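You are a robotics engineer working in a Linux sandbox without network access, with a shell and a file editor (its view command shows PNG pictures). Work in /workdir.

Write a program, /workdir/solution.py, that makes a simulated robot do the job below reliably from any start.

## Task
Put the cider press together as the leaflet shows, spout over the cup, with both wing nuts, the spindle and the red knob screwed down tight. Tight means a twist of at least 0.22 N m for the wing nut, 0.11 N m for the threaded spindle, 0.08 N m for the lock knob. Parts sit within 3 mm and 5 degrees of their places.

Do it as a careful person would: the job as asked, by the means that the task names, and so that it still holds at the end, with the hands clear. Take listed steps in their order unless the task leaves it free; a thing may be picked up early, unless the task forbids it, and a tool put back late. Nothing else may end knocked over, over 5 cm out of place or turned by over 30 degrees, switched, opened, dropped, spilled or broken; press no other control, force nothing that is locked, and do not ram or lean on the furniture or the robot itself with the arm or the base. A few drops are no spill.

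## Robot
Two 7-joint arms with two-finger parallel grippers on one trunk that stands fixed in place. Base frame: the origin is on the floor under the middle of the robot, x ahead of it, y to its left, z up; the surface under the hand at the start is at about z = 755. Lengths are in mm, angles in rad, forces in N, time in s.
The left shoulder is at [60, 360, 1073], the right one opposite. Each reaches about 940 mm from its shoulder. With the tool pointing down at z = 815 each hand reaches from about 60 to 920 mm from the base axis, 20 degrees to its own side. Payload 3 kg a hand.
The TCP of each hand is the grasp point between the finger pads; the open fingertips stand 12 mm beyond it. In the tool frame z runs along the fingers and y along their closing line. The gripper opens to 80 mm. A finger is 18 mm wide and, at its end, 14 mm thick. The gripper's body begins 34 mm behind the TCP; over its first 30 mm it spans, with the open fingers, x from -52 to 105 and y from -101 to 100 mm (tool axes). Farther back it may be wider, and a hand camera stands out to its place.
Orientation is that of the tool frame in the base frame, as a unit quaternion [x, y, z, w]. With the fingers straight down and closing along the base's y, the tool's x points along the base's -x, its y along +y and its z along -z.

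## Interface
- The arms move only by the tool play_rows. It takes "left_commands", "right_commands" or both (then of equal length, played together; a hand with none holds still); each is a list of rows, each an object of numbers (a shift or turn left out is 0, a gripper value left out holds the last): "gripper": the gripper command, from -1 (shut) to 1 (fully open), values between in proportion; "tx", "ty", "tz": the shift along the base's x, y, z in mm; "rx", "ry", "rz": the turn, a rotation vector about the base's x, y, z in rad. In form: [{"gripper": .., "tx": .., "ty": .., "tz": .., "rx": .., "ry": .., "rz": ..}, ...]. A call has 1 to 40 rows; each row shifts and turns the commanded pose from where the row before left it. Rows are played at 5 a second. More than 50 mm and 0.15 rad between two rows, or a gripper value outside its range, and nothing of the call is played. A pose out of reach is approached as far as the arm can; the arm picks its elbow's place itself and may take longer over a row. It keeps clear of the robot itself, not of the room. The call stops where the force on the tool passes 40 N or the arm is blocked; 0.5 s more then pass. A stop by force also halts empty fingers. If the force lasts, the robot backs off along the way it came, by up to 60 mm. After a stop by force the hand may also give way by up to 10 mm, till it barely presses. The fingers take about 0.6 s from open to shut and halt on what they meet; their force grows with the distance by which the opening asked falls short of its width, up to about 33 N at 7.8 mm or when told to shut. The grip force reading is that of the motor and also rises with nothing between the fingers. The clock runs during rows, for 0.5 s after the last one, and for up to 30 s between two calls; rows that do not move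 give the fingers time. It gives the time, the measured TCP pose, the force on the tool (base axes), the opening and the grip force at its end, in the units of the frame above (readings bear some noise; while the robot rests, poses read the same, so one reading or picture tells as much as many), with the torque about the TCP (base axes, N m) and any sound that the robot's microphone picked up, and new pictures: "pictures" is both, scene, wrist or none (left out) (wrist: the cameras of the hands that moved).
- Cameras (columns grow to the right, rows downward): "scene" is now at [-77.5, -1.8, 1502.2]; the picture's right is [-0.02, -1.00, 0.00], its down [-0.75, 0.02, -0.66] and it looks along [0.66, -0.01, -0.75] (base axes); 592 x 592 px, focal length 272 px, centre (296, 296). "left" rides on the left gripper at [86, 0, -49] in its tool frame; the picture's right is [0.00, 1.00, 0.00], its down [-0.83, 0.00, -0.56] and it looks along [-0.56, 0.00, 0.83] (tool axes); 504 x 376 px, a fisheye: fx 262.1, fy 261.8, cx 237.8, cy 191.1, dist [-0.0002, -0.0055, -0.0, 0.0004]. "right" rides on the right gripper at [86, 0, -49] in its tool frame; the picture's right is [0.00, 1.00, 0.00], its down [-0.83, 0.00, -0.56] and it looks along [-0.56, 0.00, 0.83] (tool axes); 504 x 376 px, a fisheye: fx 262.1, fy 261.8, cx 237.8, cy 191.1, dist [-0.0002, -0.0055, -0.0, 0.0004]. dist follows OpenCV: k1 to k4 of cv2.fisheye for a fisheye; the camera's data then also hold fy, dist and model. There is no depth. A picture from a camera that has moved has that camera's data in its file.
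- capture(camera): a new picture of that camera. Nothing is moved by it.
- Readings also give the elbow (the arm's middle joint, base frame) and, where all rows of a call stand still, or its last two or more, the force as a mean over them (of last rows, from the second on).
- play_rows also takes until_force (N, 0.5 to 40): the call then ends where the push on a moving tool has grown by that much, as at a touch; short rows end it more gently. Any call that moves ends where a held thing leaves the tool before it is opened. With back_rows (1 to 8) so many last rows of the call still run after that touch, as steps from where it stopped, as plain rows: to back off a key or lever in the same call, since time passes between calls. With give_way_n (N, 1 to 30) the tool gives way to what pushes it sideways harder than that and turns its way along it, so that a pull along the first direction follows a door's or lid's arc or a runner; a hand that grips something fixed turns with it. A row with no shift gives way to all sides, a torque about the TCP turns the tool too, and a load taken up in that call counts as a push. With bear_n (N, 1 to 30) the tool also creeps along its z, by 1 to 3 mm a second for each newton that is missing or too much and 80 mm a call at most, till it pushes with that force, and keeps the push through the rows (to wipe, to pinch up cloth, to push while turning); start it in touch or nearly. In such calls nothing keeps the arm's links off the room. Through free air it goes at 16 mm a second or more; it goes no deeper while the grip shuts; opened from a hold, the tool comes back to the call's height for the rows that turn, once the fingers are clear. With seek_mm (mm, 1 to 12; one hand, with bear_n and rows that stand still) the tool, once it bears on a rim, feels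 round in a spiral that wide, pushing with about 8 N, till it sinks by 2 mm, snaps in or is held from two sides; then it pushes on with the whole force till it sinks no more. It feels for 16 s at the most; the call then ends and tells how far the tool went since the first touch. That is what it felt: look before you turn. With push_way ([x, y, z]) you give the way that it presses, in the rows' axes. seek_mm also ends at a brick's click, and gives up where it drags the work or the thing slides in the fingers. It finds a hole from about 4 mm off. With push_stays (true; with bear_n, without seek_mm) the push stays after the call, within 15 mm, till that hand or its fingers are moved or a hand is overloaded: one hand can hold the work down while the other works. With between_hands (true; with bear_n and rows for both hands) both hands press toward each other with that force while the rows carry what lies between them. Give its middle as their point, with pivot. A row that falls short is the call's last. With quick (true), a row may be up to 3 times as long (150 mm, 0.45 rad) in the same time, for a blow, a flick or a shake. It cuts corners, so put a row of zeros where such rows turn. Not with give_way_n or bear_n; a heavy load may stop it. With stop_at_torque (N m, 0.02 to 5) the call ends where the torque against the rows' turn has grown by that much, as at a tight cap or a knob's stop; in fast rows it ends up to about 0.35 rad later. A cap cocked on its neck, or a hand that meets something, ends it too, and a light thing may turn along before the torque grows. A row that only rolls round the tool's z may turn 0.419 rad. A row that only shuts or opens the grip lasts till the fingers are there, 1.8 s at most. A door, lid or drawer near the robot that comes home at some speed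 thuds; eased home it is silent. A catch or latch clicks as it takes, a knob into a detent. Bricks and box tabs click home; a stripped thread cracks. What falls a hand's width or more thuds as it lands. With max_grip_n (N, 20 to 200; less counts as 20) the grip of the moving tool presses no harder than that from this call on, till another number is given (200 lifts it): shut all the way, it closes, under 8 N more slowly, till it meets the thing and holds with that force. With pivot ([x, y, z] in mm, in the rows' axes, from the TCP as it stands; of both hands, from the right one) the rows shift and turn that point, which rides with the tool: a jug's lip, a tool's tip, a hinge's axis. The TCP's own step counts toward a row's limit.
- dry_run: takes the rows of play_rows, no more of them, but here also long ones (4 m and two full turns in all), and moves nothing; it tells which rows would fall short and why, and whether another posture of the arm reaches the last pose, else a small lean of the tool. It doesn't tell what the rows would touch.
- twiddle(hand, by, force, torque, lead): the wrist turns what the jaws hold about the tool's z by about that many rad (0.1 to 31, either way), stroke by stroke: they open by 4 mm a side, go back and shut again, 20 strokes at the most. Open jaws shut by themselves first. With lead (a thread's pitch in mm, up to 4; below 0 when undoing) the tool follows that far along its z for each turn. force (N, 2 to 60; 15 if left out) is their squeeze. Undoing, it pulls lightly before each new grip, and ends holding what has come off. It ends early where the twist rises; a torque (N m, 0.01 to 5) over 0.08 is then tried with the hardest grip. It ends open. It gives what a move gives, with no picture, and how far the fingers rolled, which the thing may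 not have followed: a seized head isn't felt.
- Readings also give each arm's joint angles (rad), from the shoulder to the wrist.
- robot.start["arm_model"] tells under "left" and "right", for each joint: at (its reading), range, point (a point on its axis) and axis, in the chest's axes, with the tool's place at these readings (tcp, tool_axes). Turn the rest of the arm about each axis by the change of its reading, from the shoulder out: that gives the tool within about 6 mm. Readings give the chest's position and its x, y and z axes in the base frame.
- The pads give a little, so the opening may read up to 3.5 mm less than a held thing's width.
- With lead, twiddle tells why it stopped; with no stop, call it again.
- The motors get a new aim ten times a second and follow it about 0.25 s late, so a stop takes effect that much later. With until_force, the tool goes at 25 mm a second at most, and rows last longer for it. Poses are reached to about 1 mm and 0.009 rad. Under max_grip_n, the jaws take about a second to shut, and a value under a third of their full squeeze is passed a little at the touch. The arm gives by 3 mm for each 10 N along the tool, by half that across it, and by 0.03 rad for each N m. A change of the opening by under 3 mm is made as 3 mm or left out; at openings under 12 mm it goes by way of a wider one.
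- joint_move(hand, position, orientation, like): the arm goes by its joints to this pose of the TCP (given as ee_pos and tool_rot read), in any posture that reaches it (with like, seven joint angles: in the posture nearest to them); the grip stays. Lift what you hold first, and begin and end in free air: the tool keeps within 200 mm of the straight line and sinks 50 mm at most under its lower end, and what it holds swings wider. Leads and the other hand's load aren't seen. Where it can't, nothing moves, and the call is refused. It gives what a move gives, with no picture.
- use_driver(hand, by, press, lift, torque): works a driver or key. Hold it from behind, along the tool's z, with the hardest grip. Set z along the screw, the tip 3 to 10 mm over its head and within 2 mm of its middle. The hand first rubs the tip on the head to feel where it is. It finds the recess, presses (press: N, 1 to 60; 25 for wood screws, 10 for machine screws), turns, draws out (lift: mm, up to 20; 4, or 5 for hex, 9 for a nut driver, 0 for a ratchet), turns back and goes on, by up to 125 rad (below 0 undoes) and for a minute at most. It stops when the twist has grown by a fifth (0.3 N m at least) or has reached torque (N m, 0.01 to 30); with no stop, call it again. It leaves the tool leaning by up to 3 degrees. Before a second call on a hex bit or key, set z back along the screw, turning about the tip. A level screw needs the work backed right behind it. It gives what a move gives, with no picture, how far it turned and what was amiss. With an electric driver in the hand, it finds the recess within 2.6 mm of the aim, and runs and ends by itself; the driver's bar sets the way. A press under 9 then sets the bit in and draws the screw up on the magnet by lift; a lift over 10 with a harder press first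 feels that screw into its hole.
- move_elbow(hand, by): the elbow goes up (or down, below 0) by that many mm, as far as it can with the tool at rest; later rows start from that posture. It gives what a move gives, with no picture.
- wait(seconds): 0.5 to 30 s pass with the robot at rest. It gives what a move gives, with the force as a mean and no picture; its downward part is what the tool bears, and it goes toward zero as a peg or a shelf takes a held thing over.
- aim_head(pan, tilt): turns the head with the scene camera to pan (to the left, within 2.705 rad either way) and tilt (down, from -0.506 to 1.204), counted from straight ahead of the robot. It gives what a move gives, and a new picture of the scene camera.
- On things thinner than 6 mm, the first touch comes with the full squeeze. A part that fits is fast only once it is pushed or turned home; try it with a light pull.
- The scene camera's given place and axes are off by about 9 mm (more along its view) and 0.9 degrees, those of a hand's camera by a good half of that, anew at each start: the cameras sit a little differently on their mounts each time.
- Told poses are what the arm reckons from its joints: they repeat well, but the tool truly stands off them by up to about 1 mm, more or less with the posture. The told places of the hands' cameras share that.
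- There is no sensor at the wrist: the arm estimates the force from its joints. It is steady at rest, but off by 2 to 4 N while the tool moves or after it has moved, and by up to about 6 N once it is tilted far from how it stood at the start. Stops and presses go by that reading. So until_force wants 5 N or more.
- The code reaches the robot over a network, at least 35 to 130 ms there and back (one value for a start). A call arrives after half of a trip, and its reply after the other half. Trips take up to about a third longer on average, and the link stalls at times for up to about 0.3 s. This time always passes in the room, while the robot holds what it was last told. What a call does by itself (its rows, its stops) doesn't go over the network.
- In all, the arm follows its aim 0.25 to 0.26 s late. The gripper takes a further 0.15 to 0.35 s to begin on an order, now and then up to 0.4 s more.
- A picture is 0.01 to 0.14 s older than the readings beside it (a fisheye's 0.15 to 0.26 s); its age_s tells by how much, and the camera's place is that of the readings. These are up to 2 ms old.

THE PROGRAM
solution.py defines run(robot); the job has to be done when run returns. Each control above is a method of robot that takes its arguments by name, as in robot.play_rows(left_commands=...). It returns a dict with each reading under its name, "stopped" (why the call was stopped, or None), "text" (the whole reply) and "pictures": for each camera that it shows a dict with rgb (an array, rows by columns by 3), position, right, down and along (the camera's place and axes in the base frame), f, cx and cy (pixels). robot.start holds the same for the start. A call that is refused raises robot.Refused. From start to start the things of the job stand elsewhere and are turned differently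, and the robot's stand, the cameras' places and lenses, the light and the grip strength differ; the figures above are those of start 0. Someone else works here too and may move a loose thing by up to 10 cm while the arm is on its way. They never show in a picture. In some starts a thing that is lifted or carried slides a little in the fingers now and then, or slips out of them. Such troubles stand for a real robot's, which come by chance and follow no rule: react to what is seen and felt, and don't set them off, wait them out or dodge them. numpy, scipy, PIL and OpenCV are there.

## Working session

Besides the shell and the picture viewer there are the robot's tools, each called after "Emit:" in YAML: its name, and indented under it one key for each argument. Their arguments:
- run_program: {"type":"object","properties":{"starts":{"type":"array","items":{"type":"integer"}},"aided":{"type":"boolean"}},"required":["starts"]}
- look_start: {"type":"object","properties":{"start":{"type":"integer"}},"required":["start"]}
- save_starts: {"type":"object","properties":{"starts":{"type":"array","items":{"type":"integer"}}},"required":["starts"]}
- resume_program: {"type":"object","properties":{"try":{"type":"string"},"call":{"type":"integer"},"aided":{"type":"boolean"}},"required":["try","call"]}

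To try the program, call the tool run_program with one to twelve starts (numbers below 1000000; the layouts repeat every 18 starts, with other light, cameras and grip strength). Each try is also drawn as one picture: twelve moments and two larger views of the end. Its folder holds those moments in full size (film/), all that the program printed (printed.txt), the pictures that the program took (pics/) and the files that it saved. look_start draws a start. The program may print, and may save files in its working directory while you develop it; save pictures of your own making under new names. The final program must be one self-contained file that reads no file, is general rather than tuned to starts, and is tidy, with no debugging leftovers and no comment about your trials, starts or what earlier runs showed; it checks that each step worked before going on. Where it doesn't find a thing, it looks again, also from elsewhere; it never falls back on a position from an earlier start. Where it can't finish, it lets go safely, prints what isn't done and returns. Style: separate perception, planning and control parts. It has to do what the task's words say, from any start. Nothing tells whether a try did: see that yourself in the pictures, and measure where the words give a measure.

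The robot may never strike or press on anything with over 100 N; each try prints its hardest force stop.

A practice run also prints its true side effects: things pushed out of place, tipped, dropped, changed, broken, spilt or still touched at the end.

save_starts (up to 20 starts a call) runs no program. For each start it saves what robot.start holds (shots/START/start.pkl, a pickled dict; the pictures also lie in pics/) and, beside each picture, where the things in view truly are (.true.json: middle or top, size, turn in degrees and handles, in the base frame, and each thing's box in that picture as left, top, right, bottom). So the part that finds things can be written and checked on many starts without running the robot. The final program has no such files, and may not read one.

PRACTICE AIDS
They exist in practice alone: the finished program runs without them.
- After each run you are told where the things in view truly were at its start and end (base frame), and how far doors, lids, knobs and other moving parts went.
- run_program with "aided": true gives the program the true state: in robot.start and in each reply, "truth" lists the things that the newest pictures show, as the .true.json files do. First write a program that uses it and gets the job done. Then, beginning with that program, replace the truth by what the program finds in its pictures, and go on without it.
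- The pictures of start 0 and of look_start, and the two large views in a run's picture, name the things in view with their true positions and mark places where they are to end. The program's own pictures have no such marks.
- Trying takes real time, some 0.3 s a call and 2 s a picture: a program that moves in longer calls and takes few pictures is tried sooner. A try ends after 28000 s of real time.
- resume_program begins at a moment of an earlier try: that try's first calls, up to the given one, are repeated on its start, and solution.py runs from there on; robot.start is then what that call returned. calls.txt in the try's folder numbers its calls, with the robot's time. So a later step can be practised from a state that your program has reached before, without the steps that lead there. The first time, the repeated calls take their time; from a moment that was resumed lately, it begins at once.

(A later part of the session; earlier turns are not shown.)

```bash
cd /workdir; sed -n 1,150p src/d1_arm.py; grep -n "TURNINGS\b" -B3 -A6 src/b_models.py | head -40; cat dev/st.py
```

```text
# ======================================================================================
# Planning: the arms' kinematics, room to move, and paths
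# ======================================================================================

class Arm:
    """Kinematics of one arm. All methods take any number of postures at once."""

    EASY = np.array([0.1, 0.0, 0.0, 1.9, 0.0, 1.3, -0.8])
    PULL = np.array([0.10, 0.05, 0.25, 0.0, 0.15, 0.03, 0.03])
    BALL_RADII = np.array([75, 70, 70, 72, 72, 70, 68, 68, 68, 58, 58, 53, 45], float)

    def __init__(self, start, side):
        model = start["arm_model"][side]
        chest = pose_of(Rotation.from_matrix(np.array(start["chest axes"]).T).as_matrix(), start["chest position"])
        self.at = np.array(model["at"])
        self.points = carry(chest, model["point"])
        self.axes = unit(np.array(model["axis"]) @ chest[:3, :3].T)
        self.tool_at = chest @ pose_of(Rotation.from_matrix(np.array(model["tool_axes"]).T).as_matrix(), model["tcp"])
        self.low, self.high = np.array(model["range"]).T + [[0.08], [-0.08]]
        self.low[3], self.low[5] = 0.68, -0.25  # short of a straight elbow and of a folded wrist
        self.skews = np.array([np.cross(np.eye(3), a) for a in self.axes])
        self.shoulder = self.points[0]
        self.shunned = []  # postures to which no path was found
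        self.clockwise = np.sign(self.axes[6] @ self.tool_at[:3, 2])  # the last joint's sense when it screws down
        self.stroke_end = (self.high if self.clockwise > 0 else self.low)[6] - 0.7 * self.clockwise

    def links(self, q):
        """How each link has moved from where the model gives it."""
        change = (np.asarray(q) - self.at)[..., None, None]
        steps = np.zeros(change.shape[:-2] + (4, 4))
        steps[..., :3, :3] = np.eye(3) + np.sin(change) * self.skews + (1 - np.cos(change)) * (self.skews @ self.skews)
        steps[..., :3, 3] = self.points - np.einsum("...ij,...j->...i", steps[..., :3, :3], self.points)
        steps[..., 3, 3] = 1
        for k in range(1, 7):
            steps[..., k, :, :] = steps[..., k - 1, :, :] @ steps[..., k, :, :]
        return steps

    def joints(self, q):
        """A point on each joint's axis, the axes, and the tool's pose."""
        links = self.links(q)
        turned = links[..., :3, :3]
        return (np.einsum("...ij,...j->...i", turned, self.points) + links[..., :3, 3],
                np.einsum("...ij,...j->...i", turned, self.axes), links[..., 6, :, :] @ self.tool_at)

    def tool(self, q):
        return self.joints(q)[2]

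    def balls(self, q):
        """Middles of the balls that cover the arm from the shoulder to the wrist."""
        points, axes, tool = self.joints(q)
        shoulder, upper, elbow, wrist, last = (points[..., k, :] for k in (1, 2, 3, 5, 6))
        pin = axes[..., 5, :]
        along = unit(wrist - elbow)
        forearm = axes[..., 4, :] * np.sign((axes[..., 4, :] * along).sum(-1, keepdims=True))
        return np.stack([shoulder, (2 * shoulder + upper) / 3, (shoulder + 2 * upper) / 3, upper, elbow,
                         wrist - 330 * forearm, wrist - 230 * forearm, wrist - 115 * forearm, wrist,
                         wrist + 65 * pin, wrist - 65 * pin, last, last - 40 * tool[..., :3, 2]], -2)

    def strain(self, q):
        """How awkward a posture is: near a joint's limit or far from the easy one."""
        limits = np.exp((self.low - q) / 0.2) + np.exp((q - self.high) / 0.2)
        return (self.PULL * (q - self.EASY) ** 2 + limits).sum(-1)

    def solve(self, goals, seeds, ease=1.0, rounds=45):
        """Postures that reach the tool poses, from these seeds, and whether each does."""
        q = np.array(seeds, float)
        for k in range(rounds):
            points, axes, tool = self.joints(q)
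            miss = np.c_[(goals[:, :3, 3] - tool[:, :3, 3]) / 300,
                         Rotation.from_matrix(goals[:, :3, :3] @ tool[:, :3, :3].transpose(0, 2, 1)).as_rotvec()]
            slopes = np.concatenate([np.cross(axes, tool[:, None, :3, 3] - points) / 300, axes], -1)
            low, high = np.exp((self.low - q) / 0.2), np.exp((q - self.high) / 0.2)
            relax = -ease * (k < rounds - 6) * (2 * self.PULL * (q - self.EASY) + (high - low) / 0.2)
            give = 1 / (1 + 12 * (low + high))
            relax *= 0.6 * give
            weighed = slopes * give[..., None]
            lack = miss - np.einsum("nj,njk->nk", relax, slopes)
            pull = np.linalg.solve(slopes.transpose(0, 2, 1) @ weighed + 2e-4 * np.eye(6), lack[..., None])
            step = relax + (weighed @ pull)[..., 0]
            q = np.clip(q + step / np.maximum(1, abs(step).max(1, keepdims=True) / 0.4), self.low, self.high)
        return q, norm(miss) < 0.003

    def effort(self, first, last):
        """About how many seconds a move between postures takes."""
        way = norm(self.tool(first)[..., :3, 3] - self.tool(last)[..., :3, 3])
        return way / 200 + norm((last - first) * (1, 1, 1, 1, 1, 1, 0.6))

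    def postures(self, goals, now=None):
        """The easiest posture for each tool pose and its cost, which is infinite where it is out of reach."""
        goals = np.asarray(goals).reshape(-1, 4, 4)
        best, strains = np.tile(self.EASY, (len(goals), 1)), np.full(len(goals), np.inf)
        near = np.flatnonzero(norm(goals[:, :3, 3] - 207 * goals[:, :3, 2] - self.shoulder) < 805)
        if len(near):
            seeds = self.EASY + [(0, 0, 0, 0, bend, 0, roll) for bend, roll in
                                 ((0, -1.6), (0, 1.6), (1.3, -1.4), (1.3, 1.4), (-1.3, -1.4), (-1.3, 1.4))]
            q, reached = self.solve(np.repeat(goals[near], len(seeds), 0), np.tile(seeds, (len(near), 1)))
            strain = self.strain(q) + (0 if now is None else 0.4 * self.effort(now, q))
            strain += sum(30 * (abs(q - posture).max(1) < 0.3) for posture in self.shunned)
            strain = np.where(reached, strain, np.inf).reshape(len(near), -1)
            pick = strain.argmin(1)
            best[near], strains[near] = q.reshape(len(near), -1, 7)[np.arange(len(near)), pick], strain.min(1)
        return best, strains

    def follow(self, q, goal):
        """The posture that a straight move from q to the tool pose ends in, or None."""
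        found, reached = self.solve(goal[None], [q], ease=0, rounds=15)
        return found[0] if reached[0] and abs(found[0] - q).max() < 1.3 else None


def box_distances(points, boxes):
    """Distance of each box (rows) from each point (columns); negative inside."""
    low, high = boxes.astype(np.float32).transpose(1, 2, 0)[..., None]
    points = np.ascontiguousarray(points.T, np.float32)[:, None]
    beyond = np.maximum(low - points, points - high)
    return np.sqrt((np.maximum(beyond, 0) ** 2).sum(0)) + np.minimum(beyond.max(0), 0)


UNIT_OUTLINE = np.array([p for p in itertools.product(np.linspace(0, 1, 4), repeat=3)
                         if sum(v in (0, 1) for v in p) >= 2])


def box_outlines(boxes):
    """Points along the edges of each box."""
    return (boxes[:, None, 0] + UNIT_OUTLINE * (boxes[:, 1] - boxes[:, 0])[:, None]).reshape(-1, 3)


class Room:
    """What an arm has to keep clear of: table, board, the things on them, the leaflet and the robot itself."""

    FAR = 60.0
    LEAFLET = np.array([[(255, -20, -50), (600, 470, 90)], [(280, -20, -50), (600, 470, 180)],
                        [(305, -20, -50), (600, 470, 265)]], float)

    def __init__(self, arm, things, other_balls, unseen=0.0):
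        """`unseen` is the height over the table up to which there may be things that are not listed."""
        self.arm, self.other_balls = arm, other_balls
        self.floor = things["board"][2, 3] - BOARD_THICK + unseen
        self.from_board = inverse(things["board"])
        self.blocks = np.r_[[[(*-BOARD_HALF, -50), (*BOARD_HALF, 0)]], self.LEAFLET]
        clouds = [carry(pose, shape_of(name).cloud) for name, pose in things.items() if name != "board"]
        self.cloud = np.concatenate(clouds + [[(0, 0, 0)]])
        self.tree, self.squares = cKDTree(self.cloud), (self.cloud ** 2).sum(1)
        self.own_balls = np.array([[*(arm.shoulder - drop * Z), 95] for drop in (0, 100, 200, 290)])

    def floor_gap(self, points):
        """Distance of each point from the table, the board, and the space behind it where the leaflet stands."""
        return np.minimum(points[:, 2] - self.floor, box_distances(carry(self.from_board, points), self.blocks).min(0))

149-    stroke: float
150-
151-
152:TURNINGS = {
153-    "nut": Turning(16, 16, 50, np.pi),
154-    "spindle": Turning(75, 26, 36, 4.6),
155-    "knob": Turning(23, 30, 40, 4.6),
156-}
157-
158-
import sys; sys.path.insert(0,'/workdir/dev')
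from p4 import *
def setup(run,call):
    n=int(run.split('start')[1])%18; b=bench_of(n); S=pickle.load(open(f'/workdir/runs/{run}/state_{call:04d}.pkl','rb'))
    b.things.update(S['things']); b.press[:]=S['press']
    for s,(e,w,o,l) in S['hands'].items(): b.hands[s].load=l and Load(**l); b.hands[s].offset=o
    return b
def report(room,q,o,load):
    t=room.arm.tool(q); return f"tcp{t[:3,3].round()} hand{np.round(room.hand_gaps(t,o))} arm{room.arm_gap(q):.0f} load{room.load_gap(load[0],t@load[1]) if load else 0:.0f}"
```

```bash
cd /workdir; cat src/e1_hand.py; sed -n 327,400p runs/038_start27/log.txt | cut -c1-220 | grep -v "^ *[0-9.]* *#[0-9]* join"
```

```text
# ======================================================================================
# Control: one hand's moves, grip and camera
# ======================================================================================

class Setback(Exception):
    """A step did not work out; it may be tried again."""


def ensure(condition, trouble):
    if not condition:
        raise Setback(trouble)


def unhindered(stopped):
    ensure(not stopped, f"a move was stopped: {stopped}")


class Link:
    """The robot and its newest readings."""

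    def __init__(self, robot):
        self.robot, self.readings = robot, dict(robot.start)

    def call(self, control, **arguments):
        try:
            reply = getattr(self.robot, control)(**arguments)
        except self.robot.Refused as refusal:
            raise Setback(f"{control} was refused: {refusal}") from None
        self.readings.update(reply)
        return reply


@dataclass
class Load:
    """A part in a hand."""
    name: str
    held: np.ndarray
    width: float
    opening: float  # for letting it go
    for_seat: bool
    lay: np.ndarray  # its attitude for laying it down again
    tries: int = 0

    @property
    def body(self):
        return shape_of(self.name), self.held


class Hand:
    """One arm with its gripper and camera. Its poses agree with the places that its camera is told to have."""

    LONGEST_STEP = np.array([0.8, 0.8, 0.8, 0.8, 0.35, 0.8, 2.0])  # in a longer joint move the hand may stray

    def __init__(self, link, side):
        self.link, self.side = link, side
        self.arm = Arm(link.robot.start, side)
        self.mount = Mount()
        self.offset = np.zeros(3)
        self.pictured = self.load = None
        self.parking = self.arm.postures(shift(380, 520 * np.sign(self.arm.shoulder[1]), 1130) @ DOWN)[0][0]
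        self.note_camera(Picture(link.robot.start["pictures"][side], self.mount), 1.0)

    def reading(self, what):
        return np.array(self.link.readings[f"{self.side}_{what}"], float)

    @property
    def pose(self):
        if self.pictured is not None:
            return self.pictured
        return pose_of(Rotation.from_quat(self.reading("tool_rot")).as_matrix(), self.reading("ee_pos") + self.offset)

    @property
    def posture(self):
        return self.reading("joint angles")

    @property
    def opening(self):
        return float(self.reading("opening"))

    @property
    def twist(self):
        """The torque about the upright that resists a clockwise turn."""
        return float(self.reading("wrist_torque")[2])

    @property
    def stroke_left(self):
        """How far the hand may still turn clockwise till a screwing stroke ends."""
        return self.arm.clockwise * (self.arm.stroke_end - self.posture[6])

    @property
    def parked(self):
        return norm(self.pose[:3, 3] - self.arm.tool(self.parking)[:3, 3]) < 20

    def balls(self, posture):
        """Balls (middle, radius) that cover the arm and the hand."""
        hand = carry(self.arm.tool(posture), [(0, -60, -70), (0, 60, -70), (50, 0, -50), (0, 0, -30)])
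        return np.r_[np.c_[self.arm.balls(posture), self.arm.BALL_RADII], np.c_[hand, np.full(4, 75.0)]]

    def note_camera(self, picture, weight):
        self.pictured = picture.tool
        self.offset += weight * (self.pictured[:3, 3] - self.reading("ee_pos") - self.offset)

    def act(self, control, **arguments):
        self.pictured = None
        return self.link.call(control, **arguments)

    def rows(self, steps, opening=None, **options):
        """Plays rows of (shift, rotation vector); gives the reason if they were stopped."""
        rows = [dict(zip(("tx", "ty", "tz", "rx", "ry", "rz"), map(float, step))) for step in steps]
        if opening is not None:
            rows[0]["gripper"] = float(np.clip(2 * opening / WIDE_OPEN - 1, -1, 1))
        for k in range(0, len(rows), 40):
            stopped = self.act("play_rows", **{f"{self.side}_commands": rows[k:k + 40]}, **options)["stopped"]
            if stopped:
                return stopped
        return None

    def line(self, goal, speed=200.0, **options):
        """Moves straight to a pose; gives the reason if it was stopped."""
        step = np.r_[goal[:3, 3] - self.pose[:3, 3], rotation_between(self.pose, goal)]
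        count = int(max(norm(step[:3]) / (speed / 5), norm(step[3:]) / 0.13)) + 1
        return self.rows([step / count] * count, **options)

    def slide(self, by, speed=200.0, **options):
        return self.line(moved(self.pose, by), speed, **options)

    def roll(self, angle, sink=0.0, **options):
        """Turns the upright hand clockwise while it sinks a little."""
        count = int(abs(angle) / 0.4) + 1
        return self.rows([(0, 0, -sink / count, 0, 0, -angle / count)] * count, **options)

    def joint_step(self, posture, splits=2):
        """One move by the joints, halved if it is refused; gives the reason if it was stopped."""
        goal = self.arm.tool(posture)
        try:
            return self.act("joint_move", hand=self.side, position=(goal[:3, 3] - self.offset).tolist(),
                            orientation=Rotation.from_matrix(goal[:3, :3]).as_quat().tolist(),
                            like=posture.tolist())["stopped"]
        except Setback:
            if not splits:
                raise
        return self.joint_step((self.posture + posture) / 2, splits - 1) or self.joint_step(posture, splits - 1)

    def swing(self, posture):
        """Moves all joints evenly to a posture; gives the reason if it was stopped."""
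        count = int(np.max(abs(posture - self.posture) / self.LONGEST_STEP)) + 1
        return next(filter(None, map(self.joint_step, np.linspace(self.posture, posture, count + 1)[1:])), None)

    def grip(self, opening, **options):
        return self.rows([np.zeros(6)], opening, **options)

    def rest(self, seconds=0.5):
        self.link.call("wait", seconds=seconds)

    def look(self):
        self.rest()
        picture = Picture(self.link.call("capture", camera=self.side)["pictures"][self.side], self.mount, self.opening)
        self.note_camera(picture, 0.3)
        return picture
 462.8 == fetch knob (call 314)
 483.1 [74] find knob p[54, 55] [ 821.2 -199.5  782.1] y-3.9 t0.0 c1.5 e0.62 s0.9 err[1.2 0.5 0.1] tilt0 0.7s
 483.1 GRASP knob None 31.2s
 483.1 == drag knob (call 327)
 514.1   #328 play r -> [ 821.3 -238.6  921.4] F[0.6 0.5 2.3] Tz0.18 o80.1 q7=-1.41 left_mean force: [-1.89, -1.45, 2.11] right_mean force: [0.75, 0.55, 2.32] stops so far: 2, the hardest at 40 N
 516.5 [75] track knob p[56] [ 821.5 -199.   781.9] y-3.7 t0.1 c1.3 e0.59 s0.9 err[ 1.5  1.  -0.1] tilt0 0.0s
 517.6   #332 play r [ -4.2  15.3 -37.2] -> [ 772.7 -207.2  846.9] F[0.3 0.1 0.8] Tz0.03 o80.1 q7=-1.58 stops so far: 2, the hardest at 40 N
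 518.7 [76] track knob p[57] [ 821.5 -198.2  781.6] y-3.7 t0.4 c1.1 e0.38 s0.8 err[ 1.5  1.8 -0.4] tilt0 0.0s
 520.5   #335 play r [ -4.4  11.6 -25.4] until_force -> [ 767.6 -195.   820.9] F[ 0.4  0.5 -0.2] Tz0.07 o80.1 q7=-1.58 stops so far: 2, the hardest at 40 N
 521.5   #336 play r [  0.   0. -18.] until_force -> [ 767.3 -195.2  819.4] F[0.6 1.6 0.9] Tz0.05 o80.1 q7=-1.58 stops so far: 2, the hardest at 40 N stopped in row 1 (right hand): the force on the tool changed by as muc
 522.3   #337 play r [ 0.  0. -2.] -> [ 769.1 -195.5  819.7] F[-0.9  1.9  5. ] Tz0.17 o79.7 q7=-1.58 stops so far: 2, the hardest at 40 N
 525.3   #338 play r [47.6 27.5  0. ] -> [ 815.1 -167.6  817.3] F[-2.   0.7  1.2] Tz0.0 o80.1 q7=-1.49 stops so far: 2, the hardest at 40 N
 526.2   #339 play r [0. 0. 7.] -> [ 815.3 -167.6  824.3] F[0.5 0.2 0. ] Tz-0.05 o80.1 q7=-1.49 stops so far: 2, the hardest at 40 N
 527.3   #340 play r [  9.6 -25.   64.7] -> [ 824.5 -192.3  889.1] F[ 0.6  0.1 -0.6] Tz-0.03 o80.1 q7=-1.48 stops so far: 2, the hardest at 40 N
 527.3 == fetch knob (call 340)
 534.6 [77] find knob p[58, 59] [ 833.4 -185.   781.6] y-21.7 t65.0 c1.4 e0.66 s0.9 err[ 1.4 -0.   0.6] tilt66 0.5s
 534.6 GRASP knob None 9.8s
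 534.6 == drag knob (call 346)
 552.9   #347 play r -> [ 869.9 -171.6  997.6] F[ 1.2  0.8 -0.2] Tz0.06 o80.1 q7=-2.79 left_mean force: [-1.6, -2.05, 1.73] right_mean force: [1.34, 0.82, -0.04] stops so far: 2, the hardest at 40 N
 558.5 [78] track knob p[60] [ 833.7 -185.   781.6] y-21.7 t65.1 c1.5 e0.44 s0.8 err[1.7 0.  0.6] tilt66 0.0s
 559.6   #353 play r [ -4.6  14.4 -37.1] -> [ 786.6 -190.1  848.5] F[0.6 0.3 2.7] Tz0.09 o80.1 q7=-1.55 stops so far: 2, the hardest at 40 N
 560.6 [79] track knob p[61] [ 833.4 -185.3  781.4] y-22.5 t65.1 c1.4 e0.43 s0.8 err[ 1.4 -0.3  0.4] tilt66 0.0s
 562.4   #356 play r [ -4.2  12.  -24.7] R [-0.1 -0.1 -0.8] until_force -> [ 782.6 -177.3  823.2] F[ 0.4 -0.2  0.7] Tz0.06 o80.1 q7=-1.54 stops so far: 2, the hardest at 40 N
 563.5   #357 play r [  0.   0. -18.] until_force -> [ 783.  -177.5  820.6] F[-0.4  1.   1.8] Tz0.02 o79.9 q7=-1.54 stops so far: 2, the hardest at 40 N stopped in row 1 (right hand): the force on the tool changed by as 
 564.3   #358 play r [ 0.  0. -2.] -> [ 783.2 -177.1  820.4] F[-0.9  1.4  4.3] Tz0.07 o79.7 q7=-1.54 stops so far: 2, the hardest at 40 N
 566.5   #359 play r [30.3 17.5  0. ] -> [ 813.1 -160.5  817.9] F[0.2 0.  1.3] Tz0.02 o80.1 q7=-1.48 stops so far: 2, the hardest at 40 N
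 567.2   #360 play r [0. 0. 7.] -> [ 812.9 -160.2  825.5] F[-0.7  2.   0.2] Tz-0.03 o80.1 q7=-1.48 stops so far: 2, the hardest at 40 N
 568.4   #361 play r [  9.3 -25.2  64.6] -> [ 822.4 -185.   889.7] F[ 0.   1.6 -1.2] Tz0.08 o80.1 q7=-1.47 stops so far: 2, the hardest at 40 N
 568.4 == fetch knob (call 361)
 576.8 [80] find knob p[62, 63] [ 833.9 -183.8  781.7] y-11.8 t65.0 c1.5 e0.71 s1.0 err[0.9 0.2 0.7] tilt64 0.6s
 576.8 GRASP knob None 9.3s
 576.8 == drag knob (call 368)
 593.6   #369 play r -> [ 865.  -168.9  997.8] F[-0.3  0.4  0.1] Tz0.13 o80.1 q7=-2.78 left_mean force: [-2.22, -2.14, 2.03] right_mean force: [-0.39, 0.27, 0.11] stops so far: 2, the hardest at 40 N
 599.1 [81] track knob p[64] [ 833.6 -185.2  781.4] y-12.8 t65.0 c1.6 e0.49 s0.8 err[ 0.6 -1.2  0.4] tilt64 0.1s
 600.2   #375 play r [ -5.5  14.2 -37.4] R [-0.1 -0.1 -1.1] -> [ 787.1 -190.1  848.7] F[ 0.3  1.6 -0.3] Tz0.14 o80.1 q7=-1.54 stops so far: 2, the hardest at 40 N
 601.2 [82] track knob p[65] [ 834.  -184.3  781.1] y-12.5 t64.8 c1.3 e0.42 s0.8 err[ 1.  -0.3  0.1] tilt64 0.0s
 603.4   #378 play r [ -2.7  11.6 -25.1] until_force -> [ 785.1 -178.8  822.6] F[ 0.8  1.3 -0.1] Tz0.09 o80.1 q7=-1.53 stops so far: 2, the hardest at 40 N
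 604.6   #379 play r [  0.   0. -18.] until_force -> [ 785.6 -179.3  819.8] F[0.  0.7 0.3] Tz-0.02 o80.1 q7=-1.53 stops so far: 2, the hardest at 40 N stopped in row 1 (right hand): the force on the tool changed by as mu
 605.4   #380 play r [ 0.  0. -2.] -> [ 785.2 -178.9  819.5] F[0.3 0.5 3.2] Tz0.02 o80.1 q7=-1.53 stops so far: 2, the hardest at 40 N
 607.5   #381 play r [33.8  9.1  0. ] -> [ 818.8 -169.8  818. ] F[0.4 1.4 3.3] Tz0.1 o80.1 q7=-1.48 stops so far: 2, the hardest at 40 N
 608.3   #382 play r [0. 0. 7.] -> [ 817.9 -170.   824.1] F[-1.1  0.9 -1.6] Tz0.01 o80.1 q7=-1.48 stops so far: 2, the hardest at 40 N
 609.5   #383 play r [  8.7 -25.1  64.8] -> [ 826.9 -195.3  888.7] F[0.  0.5 0.3] Tz0.14 o80.1 q7=-1.47 stops so far: 2, the hardest at 40 N
 609.5 == fetch knob (call 383)
 617.0 [83] find knob p[66, 67] [ 864.2 -169.3  782.1] y-58.5 t175.0 c1.2 e0.64 s0.9 err[ 1.2 -0.3  0.1] tilt180 0.7s
 617.0 GRASP knob None 13.5s
 617.0 == drag knob (call 389)
 617.0 GRASP knob None 63.7s
 617.0 SETBACK the knob cannot be grasped as it lies
 617.0 == recover (call 389)
 649.4   #391 play r -> [ 870.3 -176.4  997.6] F[-0.5  0.4 -0.4] Tz0.13 o80.1 q7=-2.80 left_mean force: [-2.38, -2.52, 1.04] right_mean force: [-0.73, 0.48, -0.54] stops so far: 2, the hardest at 40 N
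 649.4 == fetch knob (call 391)
```

```bash
cd /workdir; cat src/b_models.py; sed -n 150,215p src/d1_arm.py; cat dev/p4.py | head -40; cat dev/v.py
```

```text
# ======================================================================================
# Models: the parts (origin on the axis at the underside, z up) and the hand
# ======================================================================================

def ring_of(mesh, count):
    return [mesh.at(turn(Z, k * 2 * np.pi / count)) for k in range(count)]


def arc(x, y, radius, first, last, count):
    return [(x + radius * np.cos(a), y + radius * np.sin(a)) for a in np.linspace(first, last, count)]


POST_Y, SHOULDER_Z, STUD_TOP = 100.0, 190.0, 221.0
BEAM_TOP, BUSH_TOP = 22.0, 29.2
PRESS_HEIGHT = 245.0
CUP_X = -90.2
BOARD_HALF, BOARD_THICK = np.array([135.0, 400.0]), 12.0
TABLE_Z = 755.0
FRAME_ON_BOARD = np.array([35.5, 0.0, 0.0])
STAND_AT, STAND_TOP = (20.0, -185.0), 64.0
PLATE = [(52.5, -51), (52.5, 51), (26, 117), (12, 122), (-12, 122), (-26, 117)]

SHAPES = {
    "board": Shape(box(-135, 135, -400.3, 400.3, -9, -2.2, "board"), spacing=20),
    "stands": Shape(
        *[tube(6.6, 13.8, low, high, "board", 16).at(shift(*STAND_AT)) for low, high in ((0, 10.5), (56, STAND_TOP))],
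        box(31, 38.6, -190.7, -179.3, 0, STAND_TOP - 0.1, "board"),
        tube(21.2, 23.5, 0, 20, "board").at(shift(-85, 255)),
        *[rod(2.8, 0, 8, "board", 12).at(shift(x, y)) for x, y in ((-85, -120), (-85, -200), (-95, -290))]),
    "frame": Shape(
        prism(PLATE + [(-x, -y) for x, y in PLATE], 0, 10.9, "paint"),
        prism([(-45, -32.8), (-45, 32.8), (-105, 32.8), (-114.4, 30.5), (-121, 23.7), (-122.9, 14.1), (-122.9, -3),
               (-120, -15.3), (-112.9, -24.9), (-103.3, -31.2), (-92, -32.8)], 0, 10.4, "paint"),
        tube(26.7, 30.1, 5.1, 14.9, "paint").at(shift(CUP_X)),
        lathe([(0, 5), (42.5, 5), (28, 29), (28, 56), (54.2, 56), (54.2, 67.5), (0, 67.5)], "paint", 32),
        box(-20.6, 20.6, -20.6, 20.6, 67, 67.6, "paint"),
        *ring_of(rod(12.7, 5, 19.8, "paint", 16).at(shift(0, POST_Y)), 2),
        *ring_of(lathe([(0, 15), (6.8, 15), (6.8, SHOULDER_Z), (3.7, SHOULDER_Z), (3.7, STUD_TOP), (0, STUD_TOP)],
                       "steel", 16).at(shift(0, POST_Y)), 2)),
    "cup": Shape(
        lathe([(0, 0), (22.5, 0), (25, 2.5), (25, 39.9), (21.5, 39.9), (21.5, 4.6), (0, 4.6)], "enamel", 32),
        spacing=3),
    "strainer": Shape(
        lathe([(0, 0), (5.8, 1), (13, 6), (20, 18), (27.7, 18), (27.7, 26.1), (20.2, 26.1), (19, 18), (12, 7.5),
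               (0, 3)], "steel", 32), spacing=2.5),
    "pan": Shape(
        lathe([(0, 7.3), (59.8, 7.3), (59.8, 25.3), (56.3, 25.3), (56.3, 10.4), (0, 10.4)], "steel", 32),
        box(-20, 20, -20, 20, 0, 7.5, "steel"),
        box(-87.1, -55, -11.2, 11.2, 7.3, 9, "steel"),
        *[box(-87.1, -58, y - 0.6, y + 0.6, 9, 25.3, "steel") for y in (-10.6, 10.6)],
        *ring_of(box(47, 53, -2.8, 2.8, 9.9, 16, "steel").at(turn(Z, 45 * DEG)), 4)),
    "cage": Shape(
        lathe([(0, 0), (44.7, 0), (45.5, 74.8), (38.4, 74.8), (38.4, 51.3), (0, 51.3)], "oak", 32),
        *[tube(44, 45.9, low, low + 8.8, "iron", 32) for low in (9.5, 54.6)]),
    "disc": Shape(
        rod(36.8, 0, 10, "beech", 32),
        lathe([(0, 9), (16.8, 9), (16.8, 10.6), (12.8, 12.3), (12.8, 36), (0, 36)], "iron"), spacing=3),
    "beam": Shape(
        box(-17.9, 17.9, -121.9, 121.9, 0, BEAM_TOP, "beech"),
        tube(6.3, 14.6, 21, BUSH_TOP, "brass"),
        *ring_of(rod(5.0, 21, BEAM_TOP + 0.1, "iron", 16).at(shift(0, POST_Y)), 2)),
    "nut": Shape(
        tube(4.5, 8.2, 0, 11, "brass", 16),
        *ring_of(prism([(7.4, 2.3), (12.5, 2.3), (20.5, 12.1), (19.9, 18.1), (17.4, 20.8), (12.1, 19.5), (7.4, 10.3)],
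                       -1.6, 1.6, "brass").at(turn(X, 90 * DEG)), 2), spacing=1.6),
    "spindle": Shape(
        lathe([(0, 0), (3.5, 0), (5.3, 2.1), (5.3, 60.5), (0, 60.5)], "thread", 16),
        lathe([(0, 60.2), (13, 60.2), (13, 78.2), (4.6, 78.2), (4.6, 90), (3.2, 90), (3.2, 99.5), (0, 99.5)],
              "nickel", 16), spacing=2.2),
    "wheel": Shape(
        lathe(arc(41.9, 5.9, 5.9, -np.pi, np.pi, 11), "iron", 32),
        tube(5.5, 12.8, 0, 11.8, "iron"),
        *ring_of(box(8, 40, -3.2, 3.2, 2.5, 9.3, "iron"), 3), spacing=3),
    "knob": Shape(
        lathe([(0, 0), (9, 0), (9, 12), (11.5, 12), (15, 13), (15, 24.3), (12.8, 27.3), (7, 29.3), (0, 30)], "red"),
        spacing=2),
}

# The turn about z after which a part looks the same again (0: any turn).
PERIODS = {"board": 2 * np.pi, "frame": 2 * np.pi, "pan": 2 * np.pi, "beam": np.pi, "nut": np.pi,
           "wheel": 2 * np.pi / 3}


@dataclass
class Seat:
    """Where a part belongs on its host."""
    host: str
    place: tuple
    lead_in: float  # how far the part slides in after it has first met the press
    period: float = 0.0  # of the turns about z at which it fits (0: at any)
    pitch: float = 0.0  # of its thread, if it is screwed on
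    travel: float = 0.0  # how far the thread then draws it down
    hidden: bool = False  # from the hand's camera by the part itself


# In the leaflet's order.
SEATS = {
    "cup": Seat("frame", (CUP_X, 0, 11.5), 2),
    "strainer": Seat("cup", (0, 0, 22), 18),
    "pan": Seat("frame", (0, 0, 61.8), 7, period=2 * np.pi),
    "cage": Seat("pan", (0, 0, 10.7), 15),
    "disc": Seat("cage", (0, 0, 53.5), 22),
    "beam": Seat("frame", (0, 0, SHOULDER_Z), 31, period=np.pi, hidden=True),
    "nut 1": Seat("frame", (0, -POST_Y, SHOULDER_Z + BEAM_TOP), 1.5, pitch=1.25, travel=7.5),
    "nut 2": Seat("frame", (0, POST_Y, SHOULDER_Z + BEAM_TOP), 1.5, pitch=1.25, travel=7.5),
    "spindle": Seat("beam", (0, 0, -25), 45, pitch=1.75, travel=10),
    "wheel": Seat("beam", (0, 0, 53.2), 21),
    "knob": Seat("wheel", (0, 0, 13), 2, pitch=1.25, travel=7.4),
}


@dataclass
class Grip:
    """A way to hold a part: the pads meet it about `contact`, closing along an axis that `spins` turn about z."""
    contact: tuple
    closing: np.ndarray
    width: float
    spins: tuple  # in degrees, as are the next two
    give: float  # how far a spin may be altered to make the closing axis level
    most_lean: int  # of the fingers from the part's axis, about the closing axis
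    inset: float = 5.0  # of the contact beyond the TCP
    play: float = 15.0  # added to the width for going on and off


ROUND = tuple(range(0, 180, 15))
GRIPS = {
    "frame": Grip((CUP_X, 0, 6), Y, 65.6, (0,), 0, 30, 5, 13),
    "cup": Grip((0, 0, 26), Y, 50, ROUND, 90, 90),
    "strainer": Grip((0, 0, 22.5), Y, 55.4, ROUND, 90, 90, 6),
    "pan": Grip((58, 0, 19), X, 4.5, (0, 20, -20, 70, -70, 90, -90, 110, -110, 118, -118, 153, -153), 0, 20, 6, 18),
    "cage": Grip((42, 0, 65.5), X, 7.5, tuple(range(0, 360, 15)), 90, 40, 4, 19),
    "disc": Grip((0, 0, 27), Y, 25.6, ROUND, 90, 70),
    "beam": Grip((0, 0, 11), X, 35.8, (0,), 0, 40, 3),
    "nut": Grip((0, 0, 14.5), X, 40.5, (0,), 35, 120, 4, 11),
    "spindle": Grip((0, 0, 69), Y, 26, ROUND, 90, 90, 3),
    "wheel": Grip((17.5, 0, 6), X, 60.6, (0, 120, 240), 0, 20, 7, 10),
    "knob": Grip((0, 0, 19.5), Y, 30, ROUND, 90, 110, 4),
}


@dataclass
class Turning:
    """How the fingers screw a part down from above."""
    height: float  # of the TCP over the part's underside
    width: float
    opening: float  # for turning back
    stroke: float


TURNINGS = {
    "nut": Turning(16, 16, 50, np.pi),
    "spindle": Turning(75, 26, 36, 4.6),
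    "knob": Turning(23, 30, 40, 4.6),
}


def kind_of(name):
    return name.split()[0]


def shape_of(name):
    return SHAPES[kind_of(name)]


CAMERA_ON_TOOL = pose_of(Rotation.from_rotvec([-0.4677, -0.4679, 1.5199]).as_matrix(), (86, 0, -49))
WIDE_OPEN = 80.0


def hand_boxes(opening):
    """The hand as boxes (low corner, high corner) in the tool frame; the first four are the fingers."""
    y = opening / 2
    return np.array([
        [(-9, y, -7), (9, y + 14, 12)], [(-9, -y - 14, -7), (9, -y, 12)],
        [(-10.5, y + 5, -34), (10.5, y + 25, -7)], [(-10.5, -y - 25, -34), (10.5, -y - 5, -7)],
        [(-20.5, -102, -50), (20.5, 102, -34)], [(-25, -102, -68), (25, 102, -50)], [(-30, -102, -150), (30, 102, -68)],
        [(-52, -19, -92), (-25, 19, -48)], [(72, -15, -76), (106, 15, -39)], [(25, -6, -92), (76, 6, -56)],
        [(-44, -44, -200), (44, 44, -90)]], float)


def finger_shape(opening):
    """What the hand's camera sees of the fingers."""
    side = turn(Z, 90 * DEG) @ turn(X, 90 * DEG)
    finger = [box(-9, 9, 0, 8.9, -5.4, 9.8, "pad"),
              prism([(8.9, -5.4), (14, -5.4), (13.8, 9.2), (8.9, 9.2)], -9.5, 9.5, "hand").at(side),
              prism([(8.9, -5.4), (15.5, -20.1), (24, -20.1), (14, -5.4)], -10, 10, "hand").at(side)]
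    return Shape(*[m for mesh in finger for m in ring_of(mesh.at(shift(0, opening / 2)), 2)], spacing=10)


def hand_shape(opening):
    """What hides things from the hand's camera."""
    y = opening / 2
    finger = [box(-9.8, 9.8, y - 0.3, y + 15, -6.3, 11, "hand"), box(-11, 11, y + 7, y + 27, -36, -6, "hand")]
    return Shape(*[m for mesh in finger for m in ring_of(mesh, 2)], box(-24, 24, -103, 103, -100, -32, "hand"),
                 spacing=30)

    def tip_gap(self, tool, opening):
        """Height of the fingertips over the table, or over the board where they are near it."""
        tips = carry(tool, box_outlines(hand_boxes(opening)[:2]))
        on_board = carry(self.from_board, tips)
        near = (abs(on_board[:, :2]) < BOARD_HALF + 3).all(1)
        return min(tips[:, 2].min() - self.floor, on_board[near, 2].min(initial=np.inf))

    def hand_gaps(self, tool, opening):
        """Room round the fingers and round the rest of the hand, leaving aside the floor under the fingertips."""
        boxes = hand_boxes(opening)
        gaps = np.minimum(self.floor_gap(carry(tool, box_outlines(boxes))).reshape(len(boxes), -1).min(1), self.FAR)
        gaps[:2] = self.FAR
        middle = carry(tool, (0, 0, -60))
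        local = carry(inverse(tool), self.cloud[self.squares - 2 * self.cloud @ middle < 165 ** 2 - middle @ middle])
        local = local[local[:, 2] < 35]
        if len(local):
            gaps = np.minimum(gaps, box_distances(local, boxes).min(1))
        balls = np.r_[self.other_balls, self.own_balls]
        others = box_distances(carry(inverse(tool), balls[:, :3]), boxes).min(0) - balls[:, 3]
        return gaps[:4].min(), min(gaps[4:].min(), others.min())

    def arm_gap(self, q):
        balls, radii = self.arm.balls(q)[3:], self.arm.BALL_RADII[3:]
        gaps = np.minimum(self.floor_gap(balls), self.tree.query(balls, distance_upper_bound=150)[0])
        others = (norm(balls[:, None] - self.other_balls[:, :3]) - self.other_balls[:, 3]).min(1)
        return (np.minimum(gaps, others) - radii).min()

    def load_gap(self, shape, pose):
        points = carry(pose, shape.cloud[::3])
        return min(self.floor_gap(points).min(), self.tree.query(points, distance_upper_bound=40)[0].min())

    def gap(self, q, opening, load=None):
        """The least room round the arm, its hand and the (shape, pose in the hand) that it carries."""
        tool = self.arm.tool(q)
        gap = min(*self.hand_gaps(tool, opening), self.tip_gap(tool, opening), self.arm_gap(q))
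        return min(gap, self.load_gap(load[0], tool @ load[1])) if load else gap


def plan_path(room, first, last, opening, load=None):
    """Postures to pass on the way from one to another, with straight joint moves between them; or None."""
    ends = np.array([first, last])
    path = search_path(room, ends, detours(room, ends), opening, load, 22)
    if path is None:
        exits = [way_to_free_air(room, q, opening, load) for q in ends]
        vias = np.concatenate([*exits, detours(room, ends), detours(room, np.array([way[-1] for way in exits]))])
        path = search_path(room, ends, vias, opening, load, 13) or search_path(room, ends, vias, opening, load, 6)
    return path


def search_path(room, ends, vias, opening, load, clearance):
    """The quickest path by way of some of the vias that keeps the clearance, but for near its ends; or None."""
    arm = room.arm
    end_tools, end_gaps = arm.tool(ends), np.array([room.gap(q, opening, load) for q in ends])

    def clear(a, b):
        count = int(abs(b - a).max() / 0.04 + norm(arm.tool(a)[:3, 3] - arm.tool(b)[:3, 3]) / 25) + 2
        steps = a + np.random.default_rng(0).permutation(np.linspace(0, 1, count + 1))[:, None] * (b - a)
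        places = arm.tool(steps)[:, :3, 3]
        if places[:, 2].min() < arm.tool(np.array([a, b]))[:, 2, 3].min() - 40:
            return False
        away = norm(places[:, None] - end_tools[:, :3, 3])
        needed = np.minimum((end_gaps - 1.5 + 0.12 * away).min(1), clearance)
        return all(room.gap(q, opening, load) >= need for q, need in zip(steps, needed))

    nodes = np.r_[ends, vias]
import sys; sys.path.insert(0,'/workdir/dev')
from lib import *
class R: pass
def bench_of(n):
    r=R(); r.start=pickle.load(open(f'/workdir/shots/{n}/start.pkl','rb')); b=Bench(r); b.unseen=0.; return b
def stances(b,name):
    return [Stance(h.side,h.parking,b.room(h),b.room(h,name)) for h in b.nearest_hands(b.things[name][:3,3])]
if __name__=='__main__':
  for n in map(int,sys.argv[1:]):
    b=bench_of(n); T=b.things; T.update(pickle.load(open(f'/workdir/tmp/close{n}.pkl','rb'))[0]); line=[]; t0=time.time()
    T['frame']=moved(T['frame'],pull_needed([h.arm for h in b.hands.values()],T))
    for name in SEATS:
        if name in T:
          for relay in range(3):
            c=choose_grasp(name,T,stances(b,name),[])
            if c is None: line.append(f'{name}:NONE'); break
            st,g,ok=c; slant=abs(g.tool[2,1])>.1
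            if not ok or g.cost>10 or slant or len(g.way_out)>1: line.append(f"{name}:{st.side[0]}{'' if ok else ' RELAY'+('any' if len(g.style)>3 else '')}{' slant'*int(slant)}{' way'*(len(g.way_out)>1)} {g.cost:.0f}")
            if ok: break
            h=b.hands[st.side]; s=best_setting(st.emptied,resting_poses(st.emptied,name,T[name],T['board'],[x.arm.shoulder for x in b.hands.values()]),g.held,g.opening,HOVER)
            T[name]=s.part; sh=shape_of(name); p=s.part; out=unit(p[:3,2]*(1,1,0)+1e-6*X); p=shift(*p[:3,3])@turn(np.cross(Z,out),resting_tilt(sh,p)-tilt_of(p))@shift(*-p[:3,3])@p
            T[name]=moved(p,(T['board'][2,3]-carry(p,sh.hull)[:,2].min())*Z)
        else: line.append(f'{name}:absent')
        T[name]=seat_of(name,T)@shift(0,0,-SEATS[name].travel)
    print(n,'|'.join(line),'%.0fs'%(time.time()-t0),flush=True)
import sys; sys.path.insert(0,'/workdir/dev')
from lib import *
# v.py size run:k[c] ...   (c = crop)
size=int(sys.argv[1]); ims=[];lab=[]
for a in sys.argv[2:]:
    if ':' in a: run,a=a.split(':'); run=glob.glob(f'/workdir/runs/{run.replace("/","_start")}')[0].split('/')[-1]; S=seen(run)
    k=int(a.rstrip('c')); B=entry_bodies(S,k)
    for p in seen_pics(run,S[k])[-2:]:
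        ims.append(overlay(p,B,crop=len(B)-1 if a.endswith('c') and B else None,size=size,spacing=4,pad=30)); lab.append(f"{run[4:]} {k} {S[k]['name']}")
sheet(ims,max(1,1400//size),labels=lab)
```

```bash
cd /workdir; python3 dev/v.py 500 038/27:54 038/27:55 038/27:56 038/27:57; ls runs/038_start27 | grep -v snap | head -40
```

```text
calls.txt
film
film.png
log.txt
pics
plan_beam.pkl
plan_knob.pkl
plan_spindle.pkl
plan_wheel.pkl
printed.txt
seen.pkl
solution.py
state_0033.pkl
state_0049.pkl
state_0062.pkl
state_0064.pkl
state_0081.pkl
state_0100.pkl
state_0102.pkl
state_0122.pkl
state_0138.pkl
state_0166.pkl
state_0175.pkl
state_0200.pkl
state_0218.pkl
state_0283.pkl
state_0302.pkl
state_0314.pkl
state_0340.pkl
state_0361.pkl
state_0383.pkl
state_0389.pkl
state_0391.pkl
state_0397.pkl
state_0399.pkl
state_0405.pkl
state_0407.pkl
state_0413.pkl
```

```bash
cd /workdir; python3 dev/v.py 690 038/27:74 038/27:75 038/27:76
```

```text
(no output)
```

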